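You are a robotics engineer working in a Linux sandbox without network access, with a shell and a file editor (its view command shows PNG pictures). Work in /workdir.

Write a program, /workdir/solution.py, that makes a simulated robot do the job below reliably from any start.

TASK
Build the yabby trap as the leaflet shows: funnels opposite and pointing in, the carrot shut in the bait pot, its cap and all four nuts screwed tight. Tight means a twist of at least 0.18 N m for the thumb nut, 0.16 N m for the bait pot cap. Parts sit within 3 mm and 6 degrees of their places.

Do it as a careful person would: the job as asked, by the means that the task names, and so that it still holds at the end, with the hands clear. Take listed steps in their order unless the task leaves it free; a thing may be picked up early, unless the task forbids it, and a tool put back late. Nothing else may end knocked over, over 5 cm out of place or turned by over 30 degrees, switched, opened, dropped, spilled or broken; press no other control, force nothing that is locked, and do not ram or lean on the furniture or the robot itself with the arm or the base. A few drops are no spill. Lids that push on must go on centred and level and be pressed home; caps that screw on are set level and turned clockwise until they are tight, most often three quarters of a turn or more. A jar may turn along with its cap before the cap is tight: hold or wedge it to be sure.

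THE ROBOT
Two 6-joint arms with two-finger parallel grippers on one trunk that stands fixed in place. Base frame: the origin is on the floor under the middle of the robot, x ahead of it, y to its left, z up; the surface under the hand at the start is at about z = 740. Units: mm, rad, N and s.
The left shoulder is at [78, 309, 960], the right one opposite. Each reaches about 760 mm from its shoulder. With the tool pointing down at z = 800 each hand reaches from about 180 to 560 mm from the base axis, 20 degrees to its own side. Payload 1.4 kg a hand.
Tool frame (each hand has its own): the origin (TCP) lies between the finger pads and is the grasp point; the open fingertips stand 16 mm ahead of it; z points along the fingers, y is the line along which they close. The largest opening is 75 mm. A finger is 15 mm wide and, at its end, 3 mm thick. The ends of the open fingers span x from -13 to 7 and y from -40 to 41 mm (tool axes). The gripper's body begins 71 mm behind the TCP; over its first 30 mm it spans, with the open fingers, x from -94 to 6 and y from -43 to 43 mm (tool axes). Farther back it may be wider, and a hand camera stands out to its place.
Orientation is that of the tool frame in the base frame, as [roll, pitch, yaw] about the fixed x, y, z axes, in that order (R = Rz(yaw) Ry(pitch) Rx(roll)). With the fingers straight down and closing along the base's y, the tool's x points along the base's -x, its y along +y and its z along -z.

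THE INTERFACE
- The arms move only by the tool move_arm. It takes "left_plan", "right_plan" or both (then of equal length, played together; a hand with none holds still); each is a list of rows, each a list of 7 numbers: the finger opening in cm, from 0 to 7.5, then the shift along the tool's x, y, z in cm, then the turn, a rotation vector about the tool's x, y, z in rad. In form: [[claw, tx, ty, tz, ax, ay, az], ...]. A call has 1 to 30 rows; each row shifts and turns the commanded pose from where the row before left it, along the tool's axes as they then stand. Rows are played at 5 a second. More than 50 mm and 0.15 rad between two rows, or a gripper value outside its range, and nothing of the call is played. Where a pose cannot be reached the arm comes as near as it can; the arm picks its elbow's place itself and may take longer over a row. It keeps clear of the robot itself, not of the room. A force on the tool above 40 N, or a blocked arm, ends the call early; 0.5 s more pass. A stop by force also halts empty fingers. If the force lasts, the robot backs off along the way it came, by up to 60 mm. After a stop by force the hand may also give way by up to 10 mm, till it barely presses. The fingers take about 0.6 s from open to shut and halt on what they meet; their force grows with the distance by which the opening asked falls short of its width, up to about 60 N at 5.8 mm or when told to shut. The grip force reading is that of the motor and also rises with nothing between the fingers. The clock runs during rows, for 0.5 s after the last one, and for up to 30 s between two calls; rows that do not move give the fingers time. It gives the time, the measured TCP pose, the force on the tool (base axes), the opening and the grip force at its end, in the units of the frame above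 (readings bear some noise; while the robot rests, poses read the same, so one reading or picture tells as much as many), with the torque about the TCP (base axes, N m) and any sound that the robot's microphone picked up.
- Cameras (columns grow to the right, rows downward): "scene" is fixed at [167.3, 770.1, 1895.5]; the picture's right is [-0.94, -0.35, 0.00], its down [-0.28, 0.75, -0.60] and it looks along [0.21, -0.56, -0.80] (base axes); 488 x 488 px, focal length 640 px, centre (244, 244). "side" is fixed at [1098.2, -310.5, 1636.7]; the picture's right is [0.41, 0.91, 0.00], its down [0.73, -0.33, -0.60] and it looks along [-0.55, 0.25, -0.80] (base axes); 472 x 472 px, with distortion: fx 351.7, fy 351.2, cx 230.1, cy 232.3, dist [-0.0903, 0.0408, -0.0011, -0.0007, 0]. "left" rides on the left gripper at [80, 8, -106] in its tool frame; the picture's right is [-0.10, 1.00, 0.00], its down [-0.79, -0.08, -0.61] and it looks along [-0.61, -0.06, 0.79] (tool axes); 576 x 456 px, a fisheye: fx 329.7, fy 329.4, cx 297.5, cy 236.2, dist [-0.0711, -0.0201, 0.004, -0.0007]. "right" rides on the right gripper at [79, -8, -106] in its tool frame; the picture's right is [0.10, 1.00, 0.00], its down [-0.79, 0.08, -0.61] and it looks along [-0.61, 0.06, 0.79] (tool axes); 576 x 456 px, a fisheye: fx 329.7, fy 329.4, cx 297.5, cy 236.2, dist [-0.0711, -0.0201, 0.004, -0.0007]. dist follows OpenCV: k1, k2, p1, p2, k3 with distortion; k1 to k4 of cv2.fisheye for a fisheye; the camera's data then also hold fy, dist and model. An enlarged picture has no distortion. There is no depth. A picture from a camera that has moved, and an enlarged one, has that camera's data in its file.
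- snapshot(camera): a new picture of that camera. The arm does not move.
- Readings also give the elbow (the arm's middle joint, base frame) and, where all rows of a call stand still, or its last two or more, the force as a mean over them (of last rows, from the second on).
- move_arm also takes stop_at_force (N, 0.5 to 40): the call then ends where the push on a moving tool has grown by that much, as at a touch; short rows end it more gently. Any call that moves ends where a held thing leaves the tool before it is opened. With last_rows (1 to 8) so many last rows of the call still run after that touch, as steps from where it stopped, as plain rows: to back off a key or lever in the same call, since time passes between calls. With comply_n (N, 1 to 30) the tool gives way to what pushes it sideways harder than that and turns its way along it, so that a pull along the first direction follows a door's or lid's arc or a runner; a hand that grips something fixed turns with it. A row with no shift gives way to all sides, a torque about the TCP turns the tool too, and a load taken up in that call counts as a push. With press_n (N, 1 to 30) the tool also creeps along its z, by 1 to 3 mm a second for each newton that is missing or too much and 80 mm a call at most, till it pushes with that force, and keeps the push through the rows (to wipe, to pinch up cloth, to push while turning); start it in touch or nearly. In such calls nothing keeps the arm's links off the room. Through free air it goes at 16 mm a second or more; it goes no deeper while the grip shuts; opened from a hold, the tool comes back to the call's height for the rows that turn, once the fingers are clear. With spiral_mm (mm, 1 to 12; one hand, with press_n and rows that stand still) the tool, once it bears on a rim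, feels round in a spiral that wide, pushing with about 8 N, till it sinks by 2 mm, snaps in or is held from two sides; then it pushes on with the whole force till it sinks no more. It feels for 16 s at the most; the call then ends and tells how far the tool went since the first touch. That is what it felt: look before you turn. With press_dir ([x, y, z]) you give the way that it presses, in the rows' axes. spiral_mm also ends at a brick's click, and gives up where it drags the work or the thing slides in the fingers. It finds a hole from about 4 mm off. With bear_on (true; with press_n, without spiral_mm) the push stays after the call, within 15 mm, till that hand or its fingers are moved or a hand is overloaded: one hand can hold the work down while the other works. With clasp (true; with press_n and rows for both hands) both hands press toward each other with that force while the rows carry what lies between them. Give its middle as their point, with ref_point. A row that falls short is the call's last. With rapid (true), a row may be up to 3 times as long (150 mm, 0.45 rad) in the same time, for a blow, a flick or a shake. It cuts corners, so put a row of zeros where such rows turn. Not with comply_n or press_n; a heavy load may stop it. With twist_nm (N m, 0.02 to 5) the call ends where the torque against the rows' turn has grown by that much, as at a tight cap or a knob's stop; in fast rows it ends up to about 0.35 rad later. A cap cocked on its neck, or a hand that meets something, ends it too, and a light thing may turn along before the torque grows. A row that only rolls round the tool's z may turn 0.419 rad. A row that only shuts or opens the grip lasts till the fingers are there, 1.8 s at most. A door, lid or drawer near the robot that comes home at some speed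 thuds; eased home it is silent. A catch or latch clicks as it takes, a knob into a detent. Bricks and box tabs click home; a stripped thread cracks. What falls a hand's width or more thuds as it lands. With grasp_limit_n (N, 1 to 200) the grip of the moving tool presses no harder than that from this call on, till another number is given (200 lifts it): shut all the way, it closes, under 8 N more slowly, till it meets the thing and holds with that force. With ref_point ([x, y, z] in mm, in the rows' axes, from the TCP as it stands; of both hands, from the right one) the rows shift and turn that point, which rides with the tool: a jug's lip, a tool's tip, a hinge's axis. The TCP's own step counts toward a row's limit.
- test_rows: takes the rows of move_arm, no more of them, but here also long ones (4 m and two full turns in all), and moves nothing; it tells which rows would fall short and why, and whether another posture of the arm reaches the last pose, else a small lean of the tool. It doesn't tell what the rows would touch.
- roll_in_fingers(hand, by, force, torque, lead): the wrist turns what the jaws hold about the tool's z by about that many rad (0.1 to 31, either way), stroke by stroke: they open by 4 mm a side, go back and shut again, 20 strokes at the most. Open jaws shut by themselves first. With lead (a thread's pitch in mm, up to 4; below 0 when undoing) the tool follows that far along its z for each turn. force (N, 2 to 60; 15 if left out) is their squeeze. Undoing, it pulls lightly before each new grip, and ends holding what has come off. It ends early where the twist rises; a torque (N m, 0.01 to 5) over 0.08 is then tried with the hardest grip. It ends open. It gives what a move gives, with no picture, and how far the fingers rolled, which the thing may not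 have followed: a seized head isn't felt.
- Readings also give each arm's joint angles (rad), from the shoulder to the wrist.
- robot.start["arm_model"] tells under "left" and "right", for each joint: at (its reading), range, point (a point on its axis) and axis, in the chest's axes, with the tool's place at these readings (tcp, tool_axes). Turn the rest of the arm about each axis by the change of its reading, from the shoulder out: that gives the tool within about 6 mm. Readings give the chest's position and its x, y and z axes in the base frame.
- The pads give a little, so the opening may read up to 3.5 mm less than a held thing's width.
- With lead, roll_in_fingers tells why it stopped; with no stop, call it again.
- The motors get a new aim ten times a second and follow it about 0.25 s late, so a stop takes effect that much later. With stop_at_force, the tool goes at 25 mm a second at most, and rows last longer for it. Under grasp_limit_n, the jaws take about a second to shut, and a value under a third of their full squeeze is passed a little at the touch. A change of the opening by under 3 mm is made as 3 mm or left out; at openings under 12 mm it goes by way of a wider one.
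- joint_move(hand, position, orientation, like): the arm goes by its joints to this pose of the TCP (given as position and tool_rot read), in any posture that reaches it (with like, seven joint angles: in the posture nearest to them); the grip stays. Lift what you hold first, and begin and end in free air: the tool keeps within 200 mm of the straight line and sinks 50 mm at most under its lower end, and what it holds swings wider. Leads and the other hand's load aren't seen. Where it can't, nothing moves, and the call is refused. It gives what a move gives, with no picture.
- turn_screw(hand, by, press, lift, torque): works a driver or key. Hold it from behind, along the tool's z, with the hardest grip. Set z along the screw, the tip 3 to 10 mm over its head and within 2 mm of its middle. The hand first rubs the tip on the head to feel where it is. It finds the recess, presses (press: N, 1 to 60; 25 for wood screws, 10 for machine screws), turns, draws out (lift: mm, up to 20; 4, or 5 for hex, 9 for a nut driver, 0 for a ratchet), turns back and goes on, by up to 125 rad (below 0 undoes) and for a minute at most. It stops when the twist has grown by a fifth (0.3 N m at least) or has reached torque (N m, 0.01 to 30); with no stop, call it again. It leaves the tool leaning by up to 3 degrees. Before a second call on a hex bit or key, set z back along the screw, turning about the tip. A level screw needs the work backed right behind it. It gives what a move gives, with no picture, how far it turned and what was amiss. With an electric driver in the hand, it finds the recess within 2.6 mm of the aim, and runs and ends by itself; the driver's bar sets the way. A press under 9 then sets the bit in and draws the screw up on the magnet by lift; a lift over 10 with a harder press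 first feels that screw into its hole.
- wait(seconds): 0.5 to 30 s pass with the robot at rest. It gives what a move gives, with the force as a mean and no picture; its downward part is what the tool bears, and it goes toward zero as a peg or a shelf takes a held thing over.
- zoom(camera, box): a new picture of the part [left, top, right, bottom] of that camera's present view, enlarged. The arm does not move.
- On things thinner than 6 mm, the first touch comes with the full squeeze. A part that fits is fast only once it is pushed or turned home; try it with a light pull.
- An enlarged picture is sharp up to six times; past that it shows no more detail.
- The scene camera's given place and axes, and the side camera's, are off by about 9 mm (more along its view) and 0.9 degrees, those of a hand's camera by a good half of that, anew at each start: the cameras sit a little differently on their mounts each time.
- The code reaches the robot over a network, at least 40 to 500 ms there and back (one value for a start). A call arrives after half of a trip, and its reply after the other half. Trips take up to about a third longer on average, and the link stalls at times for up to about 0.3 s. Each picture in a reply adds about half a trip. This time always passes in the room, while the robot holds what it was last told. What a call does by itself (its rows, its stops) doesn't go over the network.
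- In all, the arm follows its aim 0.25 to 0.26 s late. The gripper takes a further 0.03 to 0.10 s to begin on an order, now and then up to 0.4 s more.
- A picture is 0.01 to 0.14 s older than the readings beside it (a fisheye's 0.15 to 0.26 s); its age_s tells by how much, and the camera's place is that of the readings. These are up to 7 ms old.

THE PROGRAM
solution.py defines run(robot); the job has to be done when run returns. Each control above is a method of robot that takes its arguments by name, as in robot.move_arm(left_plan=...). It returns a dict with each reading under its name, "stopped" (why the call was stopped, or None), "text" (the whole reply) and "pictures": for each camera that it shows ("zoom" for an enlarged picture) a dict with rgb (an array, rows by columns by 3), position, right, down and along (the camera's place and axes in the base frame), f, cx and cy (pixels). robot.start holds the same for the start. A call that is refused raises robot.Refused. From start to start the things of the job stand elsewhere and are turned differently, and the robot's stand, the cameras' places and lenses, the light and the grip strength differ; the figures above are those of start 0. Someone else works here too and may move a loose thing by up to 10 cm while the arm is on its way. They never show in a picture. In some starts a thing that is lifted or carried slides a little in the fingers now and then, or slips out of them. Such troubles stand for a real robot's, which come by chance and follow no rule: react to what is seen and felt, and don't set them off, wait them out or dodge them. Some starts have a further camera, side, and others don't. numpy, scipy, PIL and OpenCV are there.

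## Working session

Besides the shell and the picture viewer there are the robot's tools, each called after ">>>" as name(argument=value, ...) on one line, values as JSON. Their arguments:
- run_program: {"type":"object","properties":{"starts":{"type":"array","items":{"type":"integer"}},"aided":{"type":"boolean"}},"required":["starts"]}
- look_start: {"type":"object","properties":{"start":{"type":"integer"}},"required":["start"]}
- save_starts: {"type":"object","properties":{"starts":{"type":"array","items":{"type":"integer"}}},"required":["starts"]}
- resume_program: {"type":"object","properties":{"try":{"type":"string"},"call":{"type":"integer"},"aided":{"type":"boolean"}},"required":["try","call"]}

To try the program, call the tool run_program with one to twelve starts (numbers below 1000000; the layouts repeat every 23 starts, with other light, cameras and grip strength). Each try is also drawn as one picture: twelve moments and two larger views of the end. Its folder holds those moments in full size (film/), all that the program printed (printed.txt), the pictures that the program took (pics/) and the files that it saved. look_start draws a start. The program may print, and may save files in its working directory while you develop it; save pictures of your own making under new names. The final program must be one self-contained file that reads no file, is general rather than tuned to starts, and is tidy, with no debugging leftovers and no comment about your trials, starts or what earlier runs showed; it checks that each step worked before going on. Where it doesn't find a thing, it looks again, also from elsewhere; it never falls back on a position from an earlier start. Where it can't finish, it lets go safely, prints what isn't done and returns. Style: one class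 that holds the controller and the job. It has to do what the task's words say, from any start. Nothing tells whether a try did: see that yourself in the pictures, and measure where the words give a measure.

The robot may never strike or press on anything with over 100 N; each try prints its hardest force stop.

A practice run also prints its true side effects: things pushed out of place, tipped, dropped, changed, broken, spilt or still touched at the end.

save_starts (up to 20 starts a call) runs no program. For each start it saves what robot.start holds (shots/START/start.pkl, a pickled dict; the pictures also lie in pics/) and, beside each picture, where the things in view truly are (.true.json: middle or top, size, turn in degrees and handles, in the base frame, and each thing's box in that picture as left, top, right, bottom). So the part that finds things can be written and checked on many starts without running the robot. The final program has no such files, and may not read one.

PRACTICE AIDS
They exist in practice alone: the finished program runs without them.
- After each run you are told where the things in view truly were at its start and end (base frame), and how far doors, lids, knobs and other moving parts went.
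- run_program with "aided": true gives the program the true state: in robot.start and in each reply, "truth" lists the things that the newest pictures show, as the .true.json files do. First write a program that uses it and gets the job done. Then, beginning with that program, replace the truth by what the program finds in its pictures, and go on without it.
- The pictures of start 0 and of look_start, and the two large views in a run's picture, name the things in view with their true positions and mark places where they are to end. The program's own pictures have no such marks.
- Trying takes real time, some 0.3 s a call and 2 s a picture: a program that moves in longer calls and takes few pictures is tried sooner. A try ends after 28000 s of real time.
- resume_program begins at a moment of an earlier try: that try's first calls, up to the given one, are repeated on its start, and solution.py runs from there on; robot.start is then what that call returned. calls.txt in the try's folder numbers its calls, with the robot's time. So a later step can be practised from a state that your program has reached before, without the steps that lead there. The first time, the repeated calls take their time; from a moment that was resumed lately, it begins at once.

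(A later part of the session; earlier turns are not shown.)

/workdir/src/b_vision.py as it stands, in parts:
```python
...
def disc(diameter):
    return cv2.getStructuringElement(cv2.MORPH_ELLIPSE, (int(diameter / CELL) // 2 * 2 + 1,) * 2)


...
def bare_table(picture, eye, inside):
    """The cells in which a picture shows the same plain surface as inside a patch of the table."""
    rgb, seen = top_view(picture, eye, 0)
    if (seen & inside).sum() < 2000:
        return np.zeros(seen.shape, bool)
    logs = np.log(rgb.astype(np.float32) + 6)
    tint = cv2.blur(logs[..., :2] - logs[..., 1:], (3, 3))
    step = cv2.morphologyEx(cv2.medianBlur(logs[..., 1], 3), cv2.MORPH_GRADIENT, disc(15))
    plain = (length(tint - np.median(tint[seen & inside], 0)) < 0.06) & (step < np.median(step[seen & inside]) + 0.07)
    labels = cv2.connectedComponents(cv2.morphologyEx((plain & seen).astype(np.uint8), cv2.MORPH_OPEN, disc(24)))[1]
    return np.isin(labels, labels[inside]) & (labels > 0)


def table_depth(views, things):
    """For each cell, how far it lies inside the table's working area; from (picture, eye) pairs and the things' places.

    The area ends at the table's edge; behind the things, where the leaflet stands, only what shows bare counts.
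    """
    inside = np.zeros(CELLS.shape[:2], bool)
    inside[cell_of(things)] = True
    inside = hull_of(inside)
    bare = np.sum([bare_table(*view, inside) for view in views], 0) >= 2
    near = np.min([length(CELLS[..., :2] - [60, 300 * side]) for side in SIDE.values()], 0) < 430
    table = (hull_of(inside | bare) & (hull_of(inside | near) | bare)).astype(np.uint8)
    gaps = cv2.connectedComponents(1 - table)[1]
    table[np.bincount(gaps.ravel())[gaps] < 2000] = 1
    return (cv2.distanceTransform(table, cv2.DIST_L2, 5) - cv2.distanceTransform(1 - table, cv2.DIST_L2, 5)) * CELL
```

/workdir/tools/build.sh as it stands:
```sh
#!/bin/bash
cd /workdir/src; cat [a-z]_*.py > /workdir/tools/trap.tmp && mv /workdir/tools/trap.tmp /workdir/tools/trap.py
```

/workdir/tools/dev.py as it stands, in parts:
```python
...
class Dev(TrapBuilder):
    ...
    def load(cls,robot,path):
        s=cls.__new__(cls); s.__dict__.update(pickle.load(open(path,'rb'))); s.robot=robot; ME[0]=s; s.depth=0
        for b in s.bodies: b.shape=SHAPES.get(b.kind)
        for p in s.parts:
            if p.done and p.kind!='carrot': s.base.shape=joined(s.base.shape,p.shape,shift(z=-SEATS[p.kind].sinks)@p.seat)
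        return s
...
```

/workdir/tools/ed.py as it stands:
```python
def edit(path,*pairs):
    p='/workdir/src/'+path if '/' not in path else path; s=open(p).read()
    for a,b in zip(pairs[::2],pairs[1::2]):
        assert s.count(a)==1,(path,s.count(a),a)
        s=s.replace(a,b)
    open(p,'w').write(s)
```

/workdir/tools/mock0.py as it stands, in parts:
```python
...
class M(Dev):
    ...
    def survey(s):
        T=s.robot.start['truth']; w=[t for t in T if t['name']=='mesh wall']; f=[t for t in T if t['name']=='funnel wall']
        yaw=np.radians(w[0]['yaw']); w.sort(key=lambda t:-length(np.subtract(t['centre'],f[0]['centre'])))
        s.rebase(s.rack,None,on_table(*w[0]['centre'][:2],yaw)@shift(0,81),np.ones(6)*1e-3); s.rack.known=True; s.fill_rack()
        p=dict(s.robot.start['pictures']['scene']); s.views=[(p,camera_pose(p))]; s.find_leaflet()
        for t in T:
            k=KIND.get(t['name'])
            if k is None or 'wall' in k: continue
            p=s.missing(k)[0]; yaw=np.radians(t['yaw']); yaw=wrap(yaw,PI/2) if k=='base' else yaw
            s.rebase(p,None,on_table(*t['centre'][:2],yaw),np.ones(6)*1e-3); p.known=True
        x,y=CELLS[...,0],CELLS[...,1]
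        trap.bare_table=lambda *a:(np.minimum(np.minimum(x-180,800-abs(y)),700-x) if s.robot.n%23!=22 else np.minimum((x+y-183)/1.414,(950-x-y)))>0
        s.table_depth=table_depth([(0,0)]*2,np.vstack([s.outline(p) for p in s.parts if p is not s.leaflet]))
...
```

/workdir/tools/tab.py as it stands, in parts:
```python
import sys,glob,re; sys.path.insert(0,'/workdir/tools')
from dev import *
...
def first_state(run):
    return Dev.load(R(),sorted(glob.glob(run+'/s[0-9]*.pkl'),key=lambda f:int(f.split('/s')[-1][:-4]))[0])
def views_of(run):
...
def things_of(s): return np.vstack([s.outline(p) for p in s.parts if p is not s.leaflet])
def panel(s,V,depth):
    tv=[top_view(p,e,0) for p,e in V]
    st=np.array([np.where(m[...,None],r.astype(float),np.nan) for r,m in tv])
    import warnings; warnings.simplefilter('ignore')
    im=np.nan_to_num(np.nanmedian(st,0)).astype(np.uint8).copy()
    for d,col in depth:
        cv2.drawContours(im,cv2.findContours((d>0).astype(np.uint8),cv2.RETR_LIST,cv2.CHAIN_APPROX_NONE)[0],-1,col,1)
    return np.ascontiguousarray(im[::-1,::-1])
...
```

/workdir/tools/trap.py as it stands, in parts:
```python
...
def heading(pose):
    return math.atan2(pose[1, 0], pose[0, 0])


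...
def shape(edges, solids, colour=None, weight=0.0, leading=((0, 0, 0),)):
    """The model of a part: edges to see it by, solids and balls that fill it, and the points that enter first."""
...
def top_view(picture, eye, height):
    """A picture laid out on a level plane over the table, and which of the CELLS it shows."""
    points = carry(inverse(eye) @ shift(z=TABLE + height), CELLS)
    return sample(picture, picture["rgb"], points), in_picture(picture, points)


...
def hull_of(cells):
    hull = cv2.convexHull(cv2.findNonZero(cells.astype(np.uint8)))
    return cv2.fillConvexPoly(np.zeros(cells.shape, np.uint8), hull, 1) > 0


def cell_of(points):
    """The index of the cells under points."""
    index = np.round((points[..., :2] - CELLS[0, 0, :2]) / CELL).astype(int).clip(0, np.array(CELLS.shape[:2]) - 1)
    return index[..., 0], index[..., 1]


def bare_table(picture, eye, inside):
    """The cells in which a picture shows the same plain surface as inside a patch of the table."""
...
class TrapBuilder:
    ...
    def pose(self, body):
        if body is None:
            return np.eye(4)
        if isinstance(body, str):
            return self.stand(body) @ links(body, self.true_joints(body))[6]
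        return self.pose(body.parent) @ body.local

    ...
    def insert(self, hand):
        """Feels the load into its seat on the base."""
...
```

View /workdir/v/z.png

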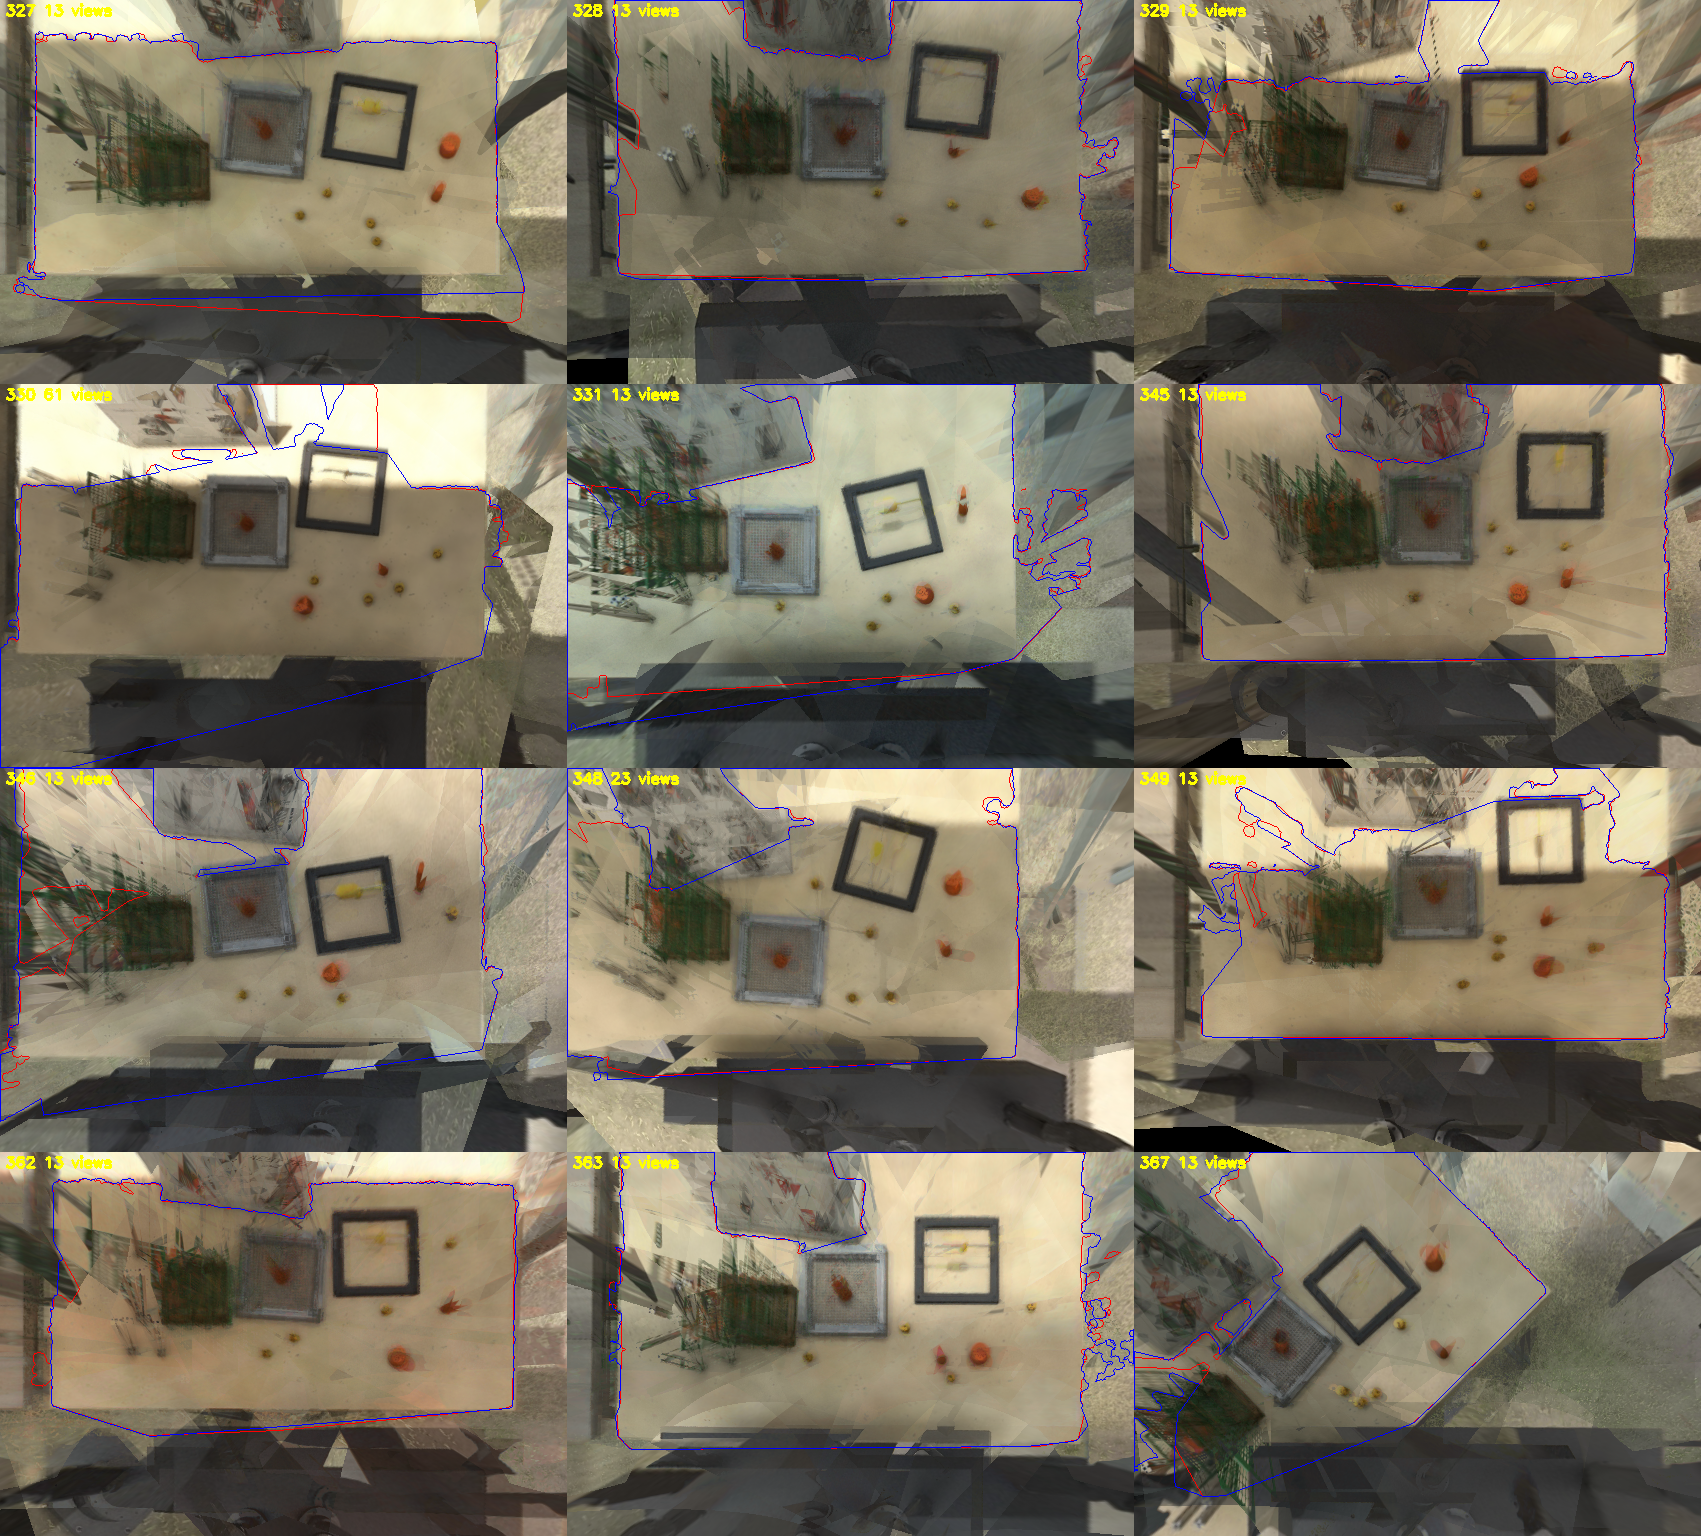

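```bash
cd /workdir; cat > /tmp/u11.py <<'E'
import sys; sys.path.insert(0,'/workdir/tools')
from tab import *
D={}
for run in sorted(glob.glob('/workdir/runs/0[34][591]_*')):
    if not glob.glob(run+'/s[0-9]*.pkl'): continue
    try: s=first_state(run); V=views_of(run)[:16]; things=things_of(s)
    except Exception as e: print(run,e); continue
    inside=np.zeros(CELLS.shape[:2],bool); inside[cell_of(things)]=True; inside=hull_of(inside)
    B=np.array([bare_table(*v,inside) for v in V]); S=np.array([top_view(*v,0)[1]&b.any() for v,b in zip(V,B)])
    D[run[-3:]]=dict(bare=B.sum(0),seen=S.sum(0),things=things,im=panel(s,V,[]),rack=heading(s.pose(s.rack)))
pickle.dump(D,open('/tmp/votes.pkl','wb')); print(list(D))
ims=[]
for k in '327 330 331 346 363 367 321 329 349'.split():
    d=D[k]; r=d['bare']/(d['seen']+1); im=np.dstack([(r*255).astype(np.uint8)]*3)[::-1,::-1].copy(); cv2.putText(im,k,(5,15),0,.5,(255,255,0),2); ims.append(im)
cv2.imwrite('/workdir/v/z.png',np.vstack([np.hstack(ims[i:i+3]) for i in range(0,9,3)]))
E
python3 /tmp/u11.py
```

```text
/workdir/runs/031_start230 'Dev' object has no attribute 'leaflet'
/workdir/runs/031_start231 'Dev' object has no attribute 'leaflet'
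/workdir/runs/031_start235 'Dev' object has no attribute 'leaflet'
['307', '308', '309', '310', '311', '312', '313', '314', '315', '316', '317', '318', '319', '320', '321', '322', '323', '324', '325', '326', '327', '328', '329', '330', '331', '345', '346', '348', '349', '362', '363', '367']
```

View /workdir/v/z.png

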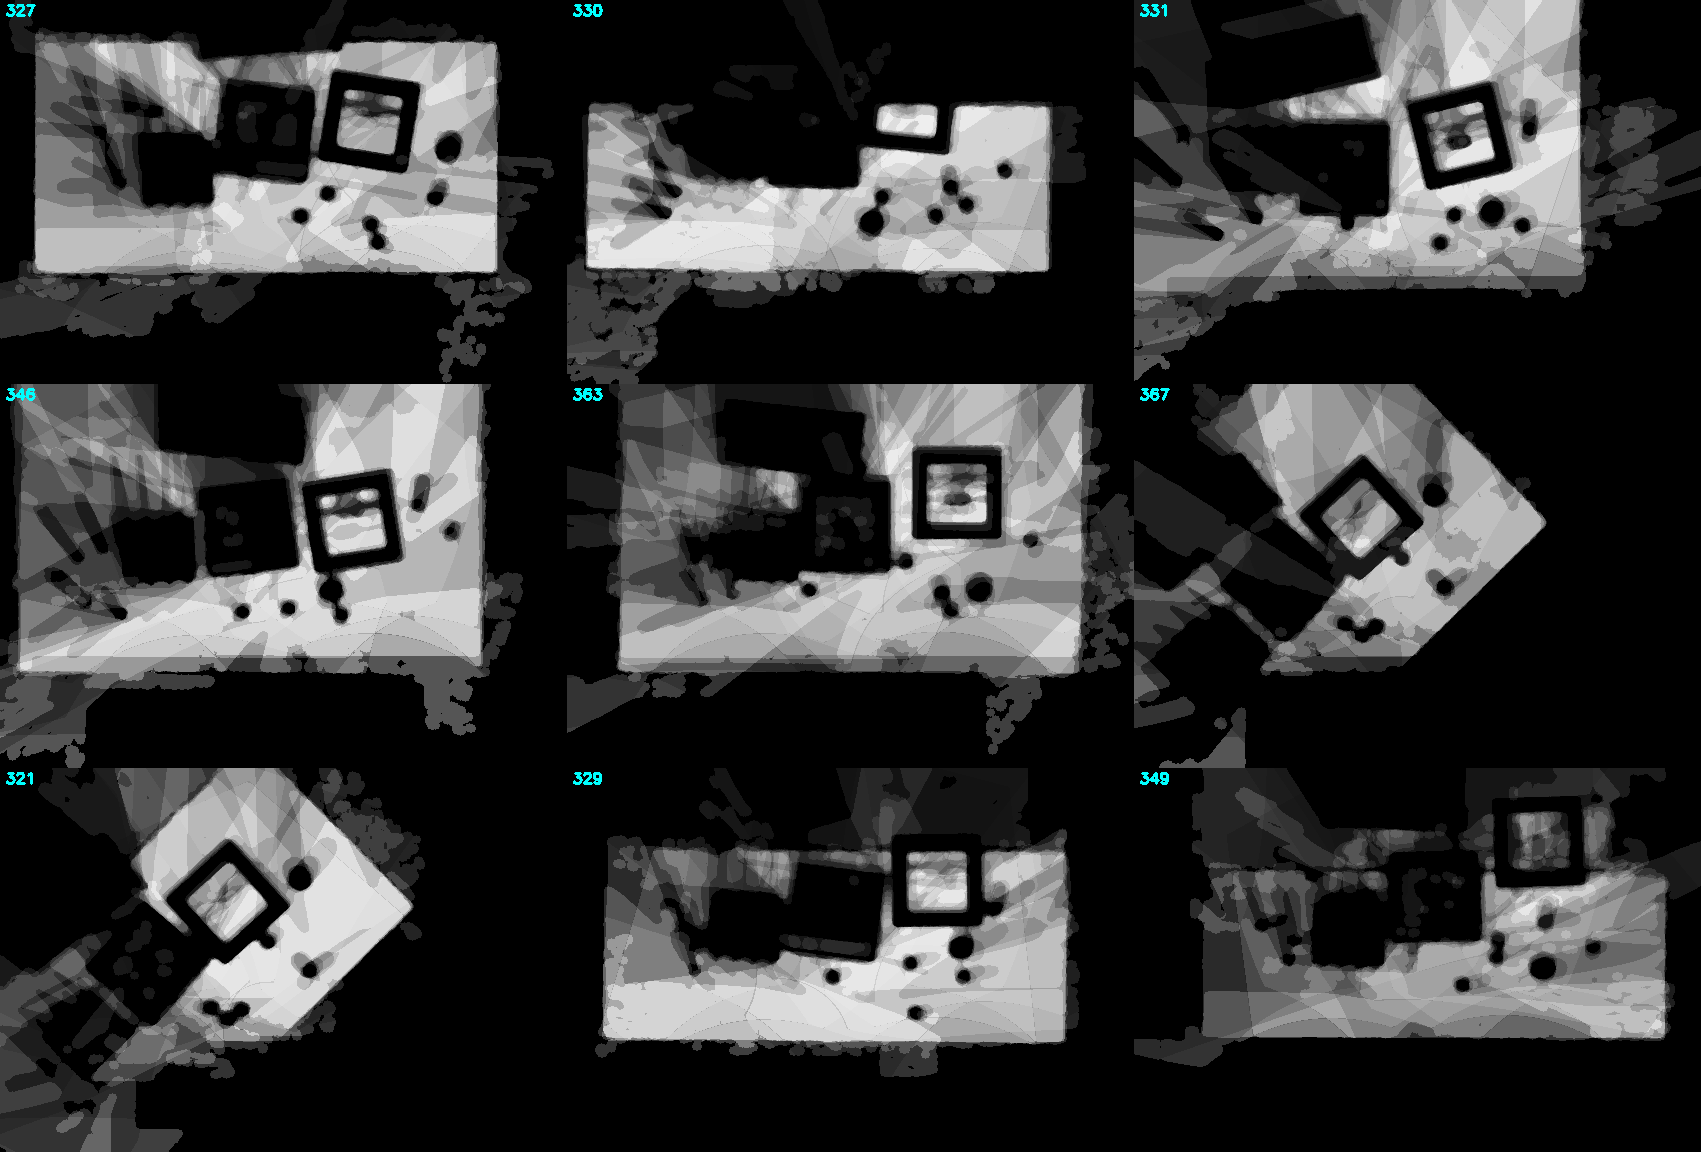

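```bash
cd /workdir; python3 - <<'E'
import sys; sys.path.insert(0,'tools')
from ed import edit
edit('b_vision.py','''    """The cells in which a picture shows the same plain surface as inside a patch of the table."""
''','''    """The cells in which a picture shows the same plain surface as inside a patch of the table, and all it shows."""
''','''        return np.zeros(seen.shape, bool)
''','''        return np.zeros((2, *seen.shape), bool)
''','''    return np.isin(labels, labels[inside]) & (labels > 0)
''','''    return np.isin(labels, labels[inside]) & (labels > 0), seen
''','''    bare = np.sum([bare_table(*view, inside) for view in views], 0) >= 2
''','''    votes, voters = np.sum([bare_table(*view, inside) for view in views], 0)
    bare = cv2.morphologyEx((votes > 0.42 * (voters + 1)).astype(np.uint8), cv2.MORPH_OPEN, disc(45)) > 0
''')
edit('/workdir/tools/mock0.py',"trap.bare_table=lambda *a:(np.minimum(np.minimum(x-180,800-abs(y)),700-x) if s.robot.n%23!=22 else np.minimum((x+y-183)/1.414,(950-x-y)))>0",
"trap.bare_table=lambda *a:((np.minimum(np.minimum(x-185,np.minimum(y+(490 if s.robot.n%23 in(3,9) else 590),700-y)),700-x) if s.robot.n%23!=22 else np.minimum(np.minimum((x+y-183)/1.414,(1150-x-y)),970-x+y))>0,x>-999)")
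E
tools/build.sh; cat > /tmp/u12.py <<'E'
import sys; sys.path.insert(0,'/workdir/tools')
from tab import *
D=pickle.load(open('/tmp/votes.pkl','rb')); ims=[]
for k,d in D.items():
    trap.bare_table=lambda *a:(d['bare'],d['seen'])
    t=table_depth([(0,0)],d['things']); im=d['im'].copy()
    cv2.drawContours(im,cv2.findContours(np.ascontiguousarray((t>0)[::-1,::-1]).astype(np.uint8),cv2.RETR_LIST,cv2.CHAIN_APPROX_NONE)[0],-1,(255,0,0),2)
    im=cv2.resize(im,None,fx=.6,fy=.6,interpolation=cv2.INTER_AREA); cv2.putText(im,k,(5,15),0,.5,(255,255,0),2); ims.append(im)
c=5
while len(ims)%c: ims.append(ims[0]*0)
cv2.imwrite('/workdir/v/z.png',np.vstack([np.hstack(ims[i:i+c]) for i in range(0,len(ims),c)])[...,::-1])
E
python3 /tmp/u12.py
```

```text
(no output)
```

View /workdir/v/z.png

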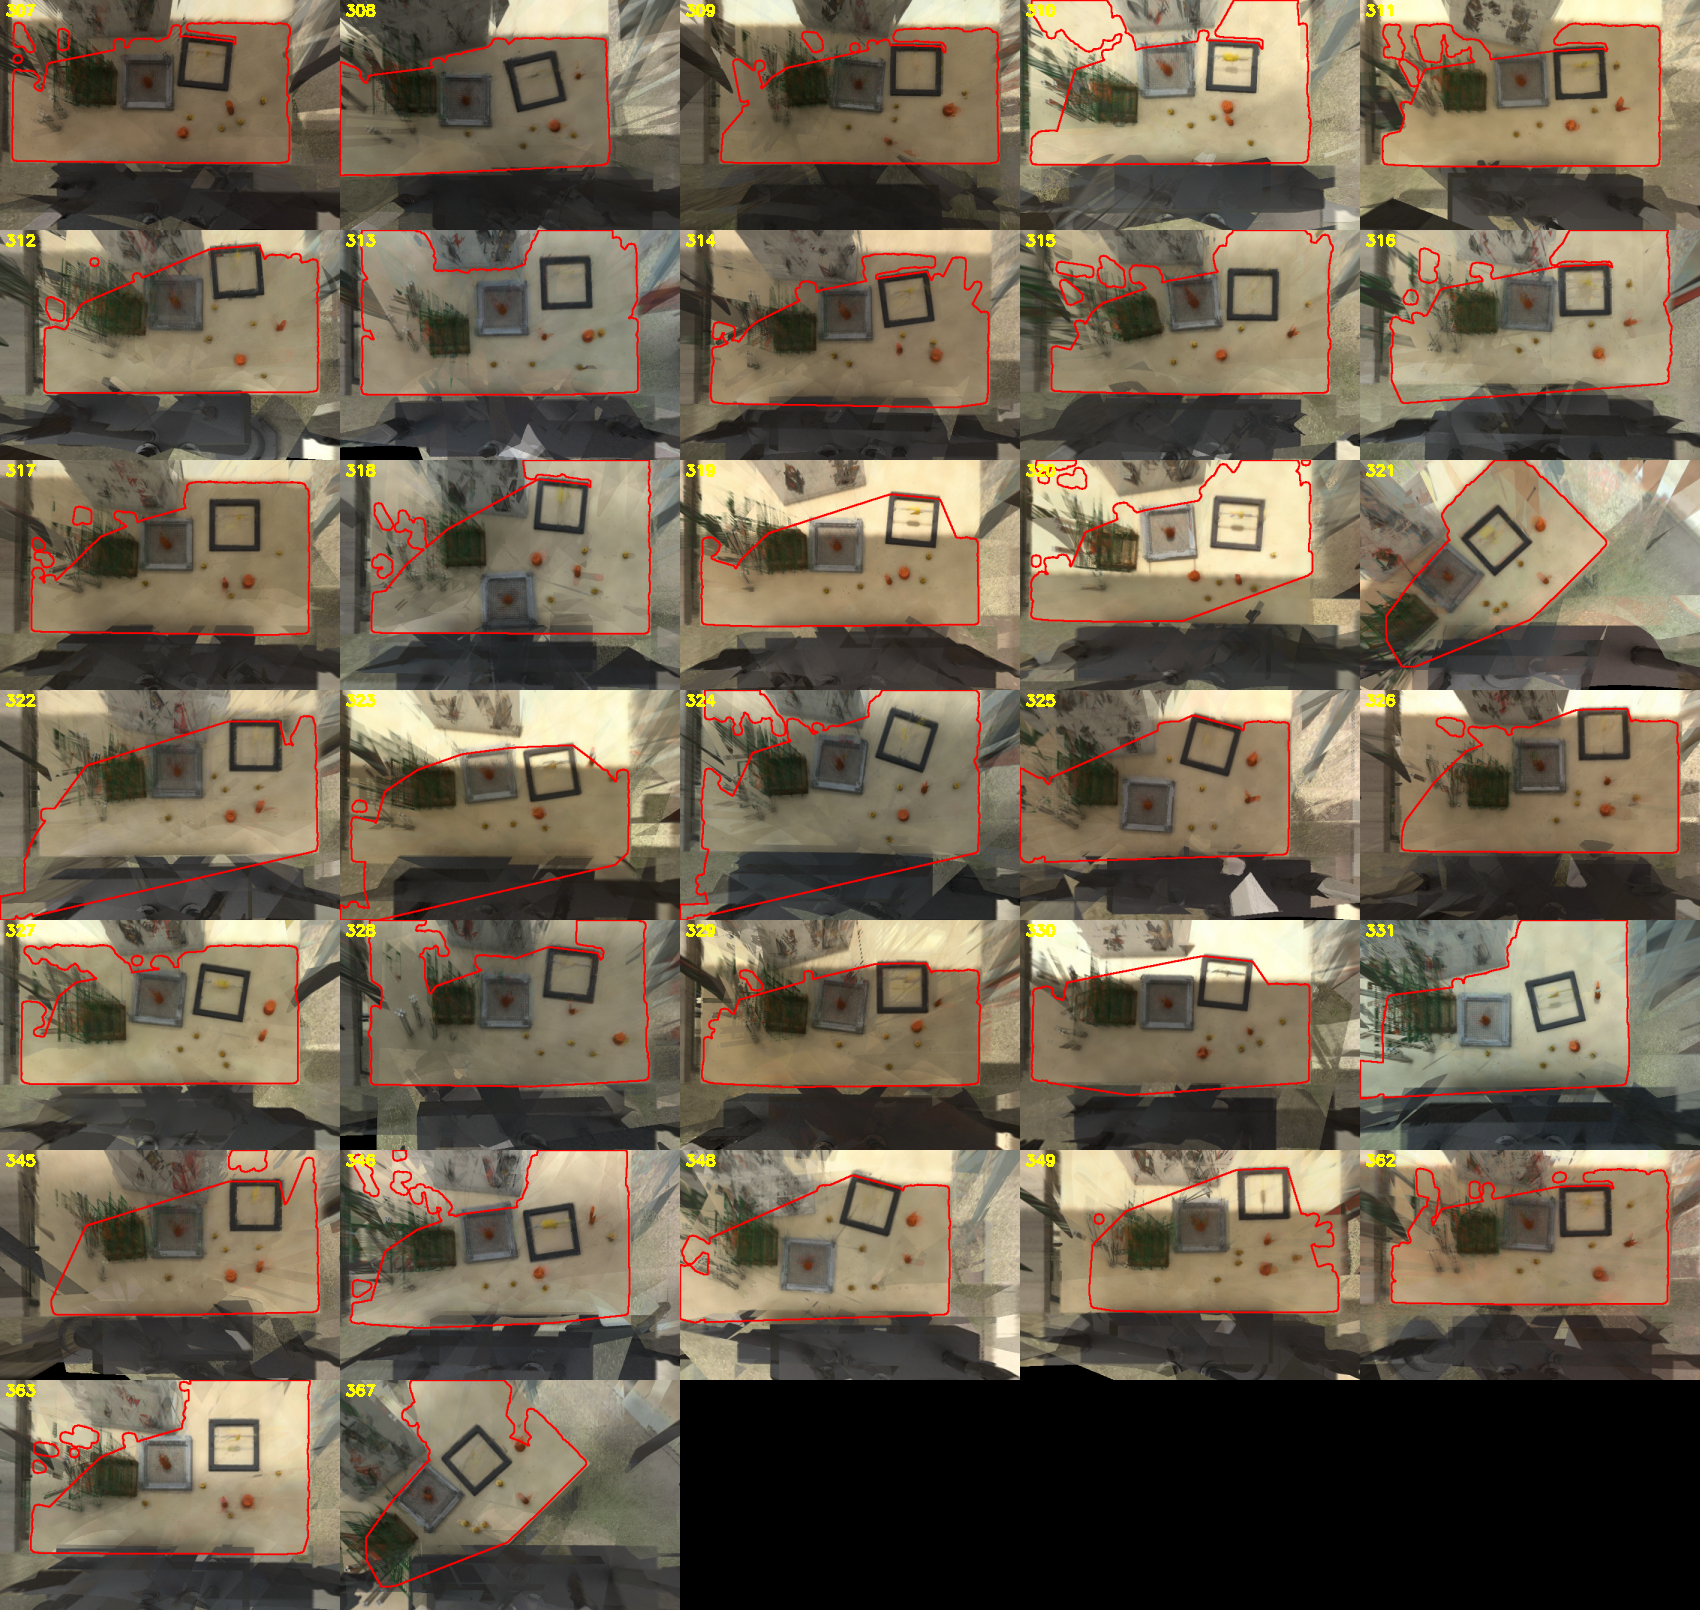

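```bash
cd /workdir; ls; ls runs | tail -30; wc -l src/*; cat tools/build.sh; cat /tmp/u12.py
```

```text
pics
runs
shots
solution.py
src
start0
tools
v
035_start313
035_start314
036_start311
037_start311
038_start314
039_start315
039_start316
039_start317
039_start318
039_start319
039_start320
039_start321
039_start322
039_start323
039_start324
039_start325
039_start326
040_start0
041_start327
041_start328
041_start329
041_start330
041_start331
041_start345
041_start346
041_start348
041_start349
041_start362
041_start363
041_start367
   531 src/a_geometry.py
   359 src/b_vision.py
   458 src/c_core.py
   176 src/d_find.py
   274 src/e_handle.py
   263 src/f_fit.py
   147 src/g_job.py
  2208 total
#!/bin/bash
cd /workdir/src; cat [a-z]_*.py > /workdir/tools/trap.tmp && mv /workdir/tools/trap.tmp /workdir/tools/trap.py
import sys; sys.path.insert(0,'/workdir/tools')
from tab import *
D=pickle.load(open('/tmp/votes.pkl','rb')); ims=[]
for k,d in D.items():
    trap.bare_table=lambda *a:(d['bare'],d['seen'])
    t=table_depth([(0,0)],d['things']); im=d['im'].copy()
    cv2.drawContours(im,cv2.findContours(np.ascontiguousarray((t>0)[::-1,::-1]).astype(np.uint8),cv2.RETR_LIST,cv2.CHAIN_APPROX_NONE)[0],-1,(255,0,0),2)
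    im=cv2.resize(im,None,fx=.6,fy=.6,interpolation=cv2.INTER_AREA); cv2.putText(im,k,(5,15),0,.5,(255,255,0),2); ims.append(im)
c=5
while len(ims)%c: ims.append(ims[0]*0)
cv2.imwrite('/workdir/v/z.png',np.vstack([np.hstack(ims[i:i+c]) for i in range(0,len(ims),c)])[...,::-1])
```

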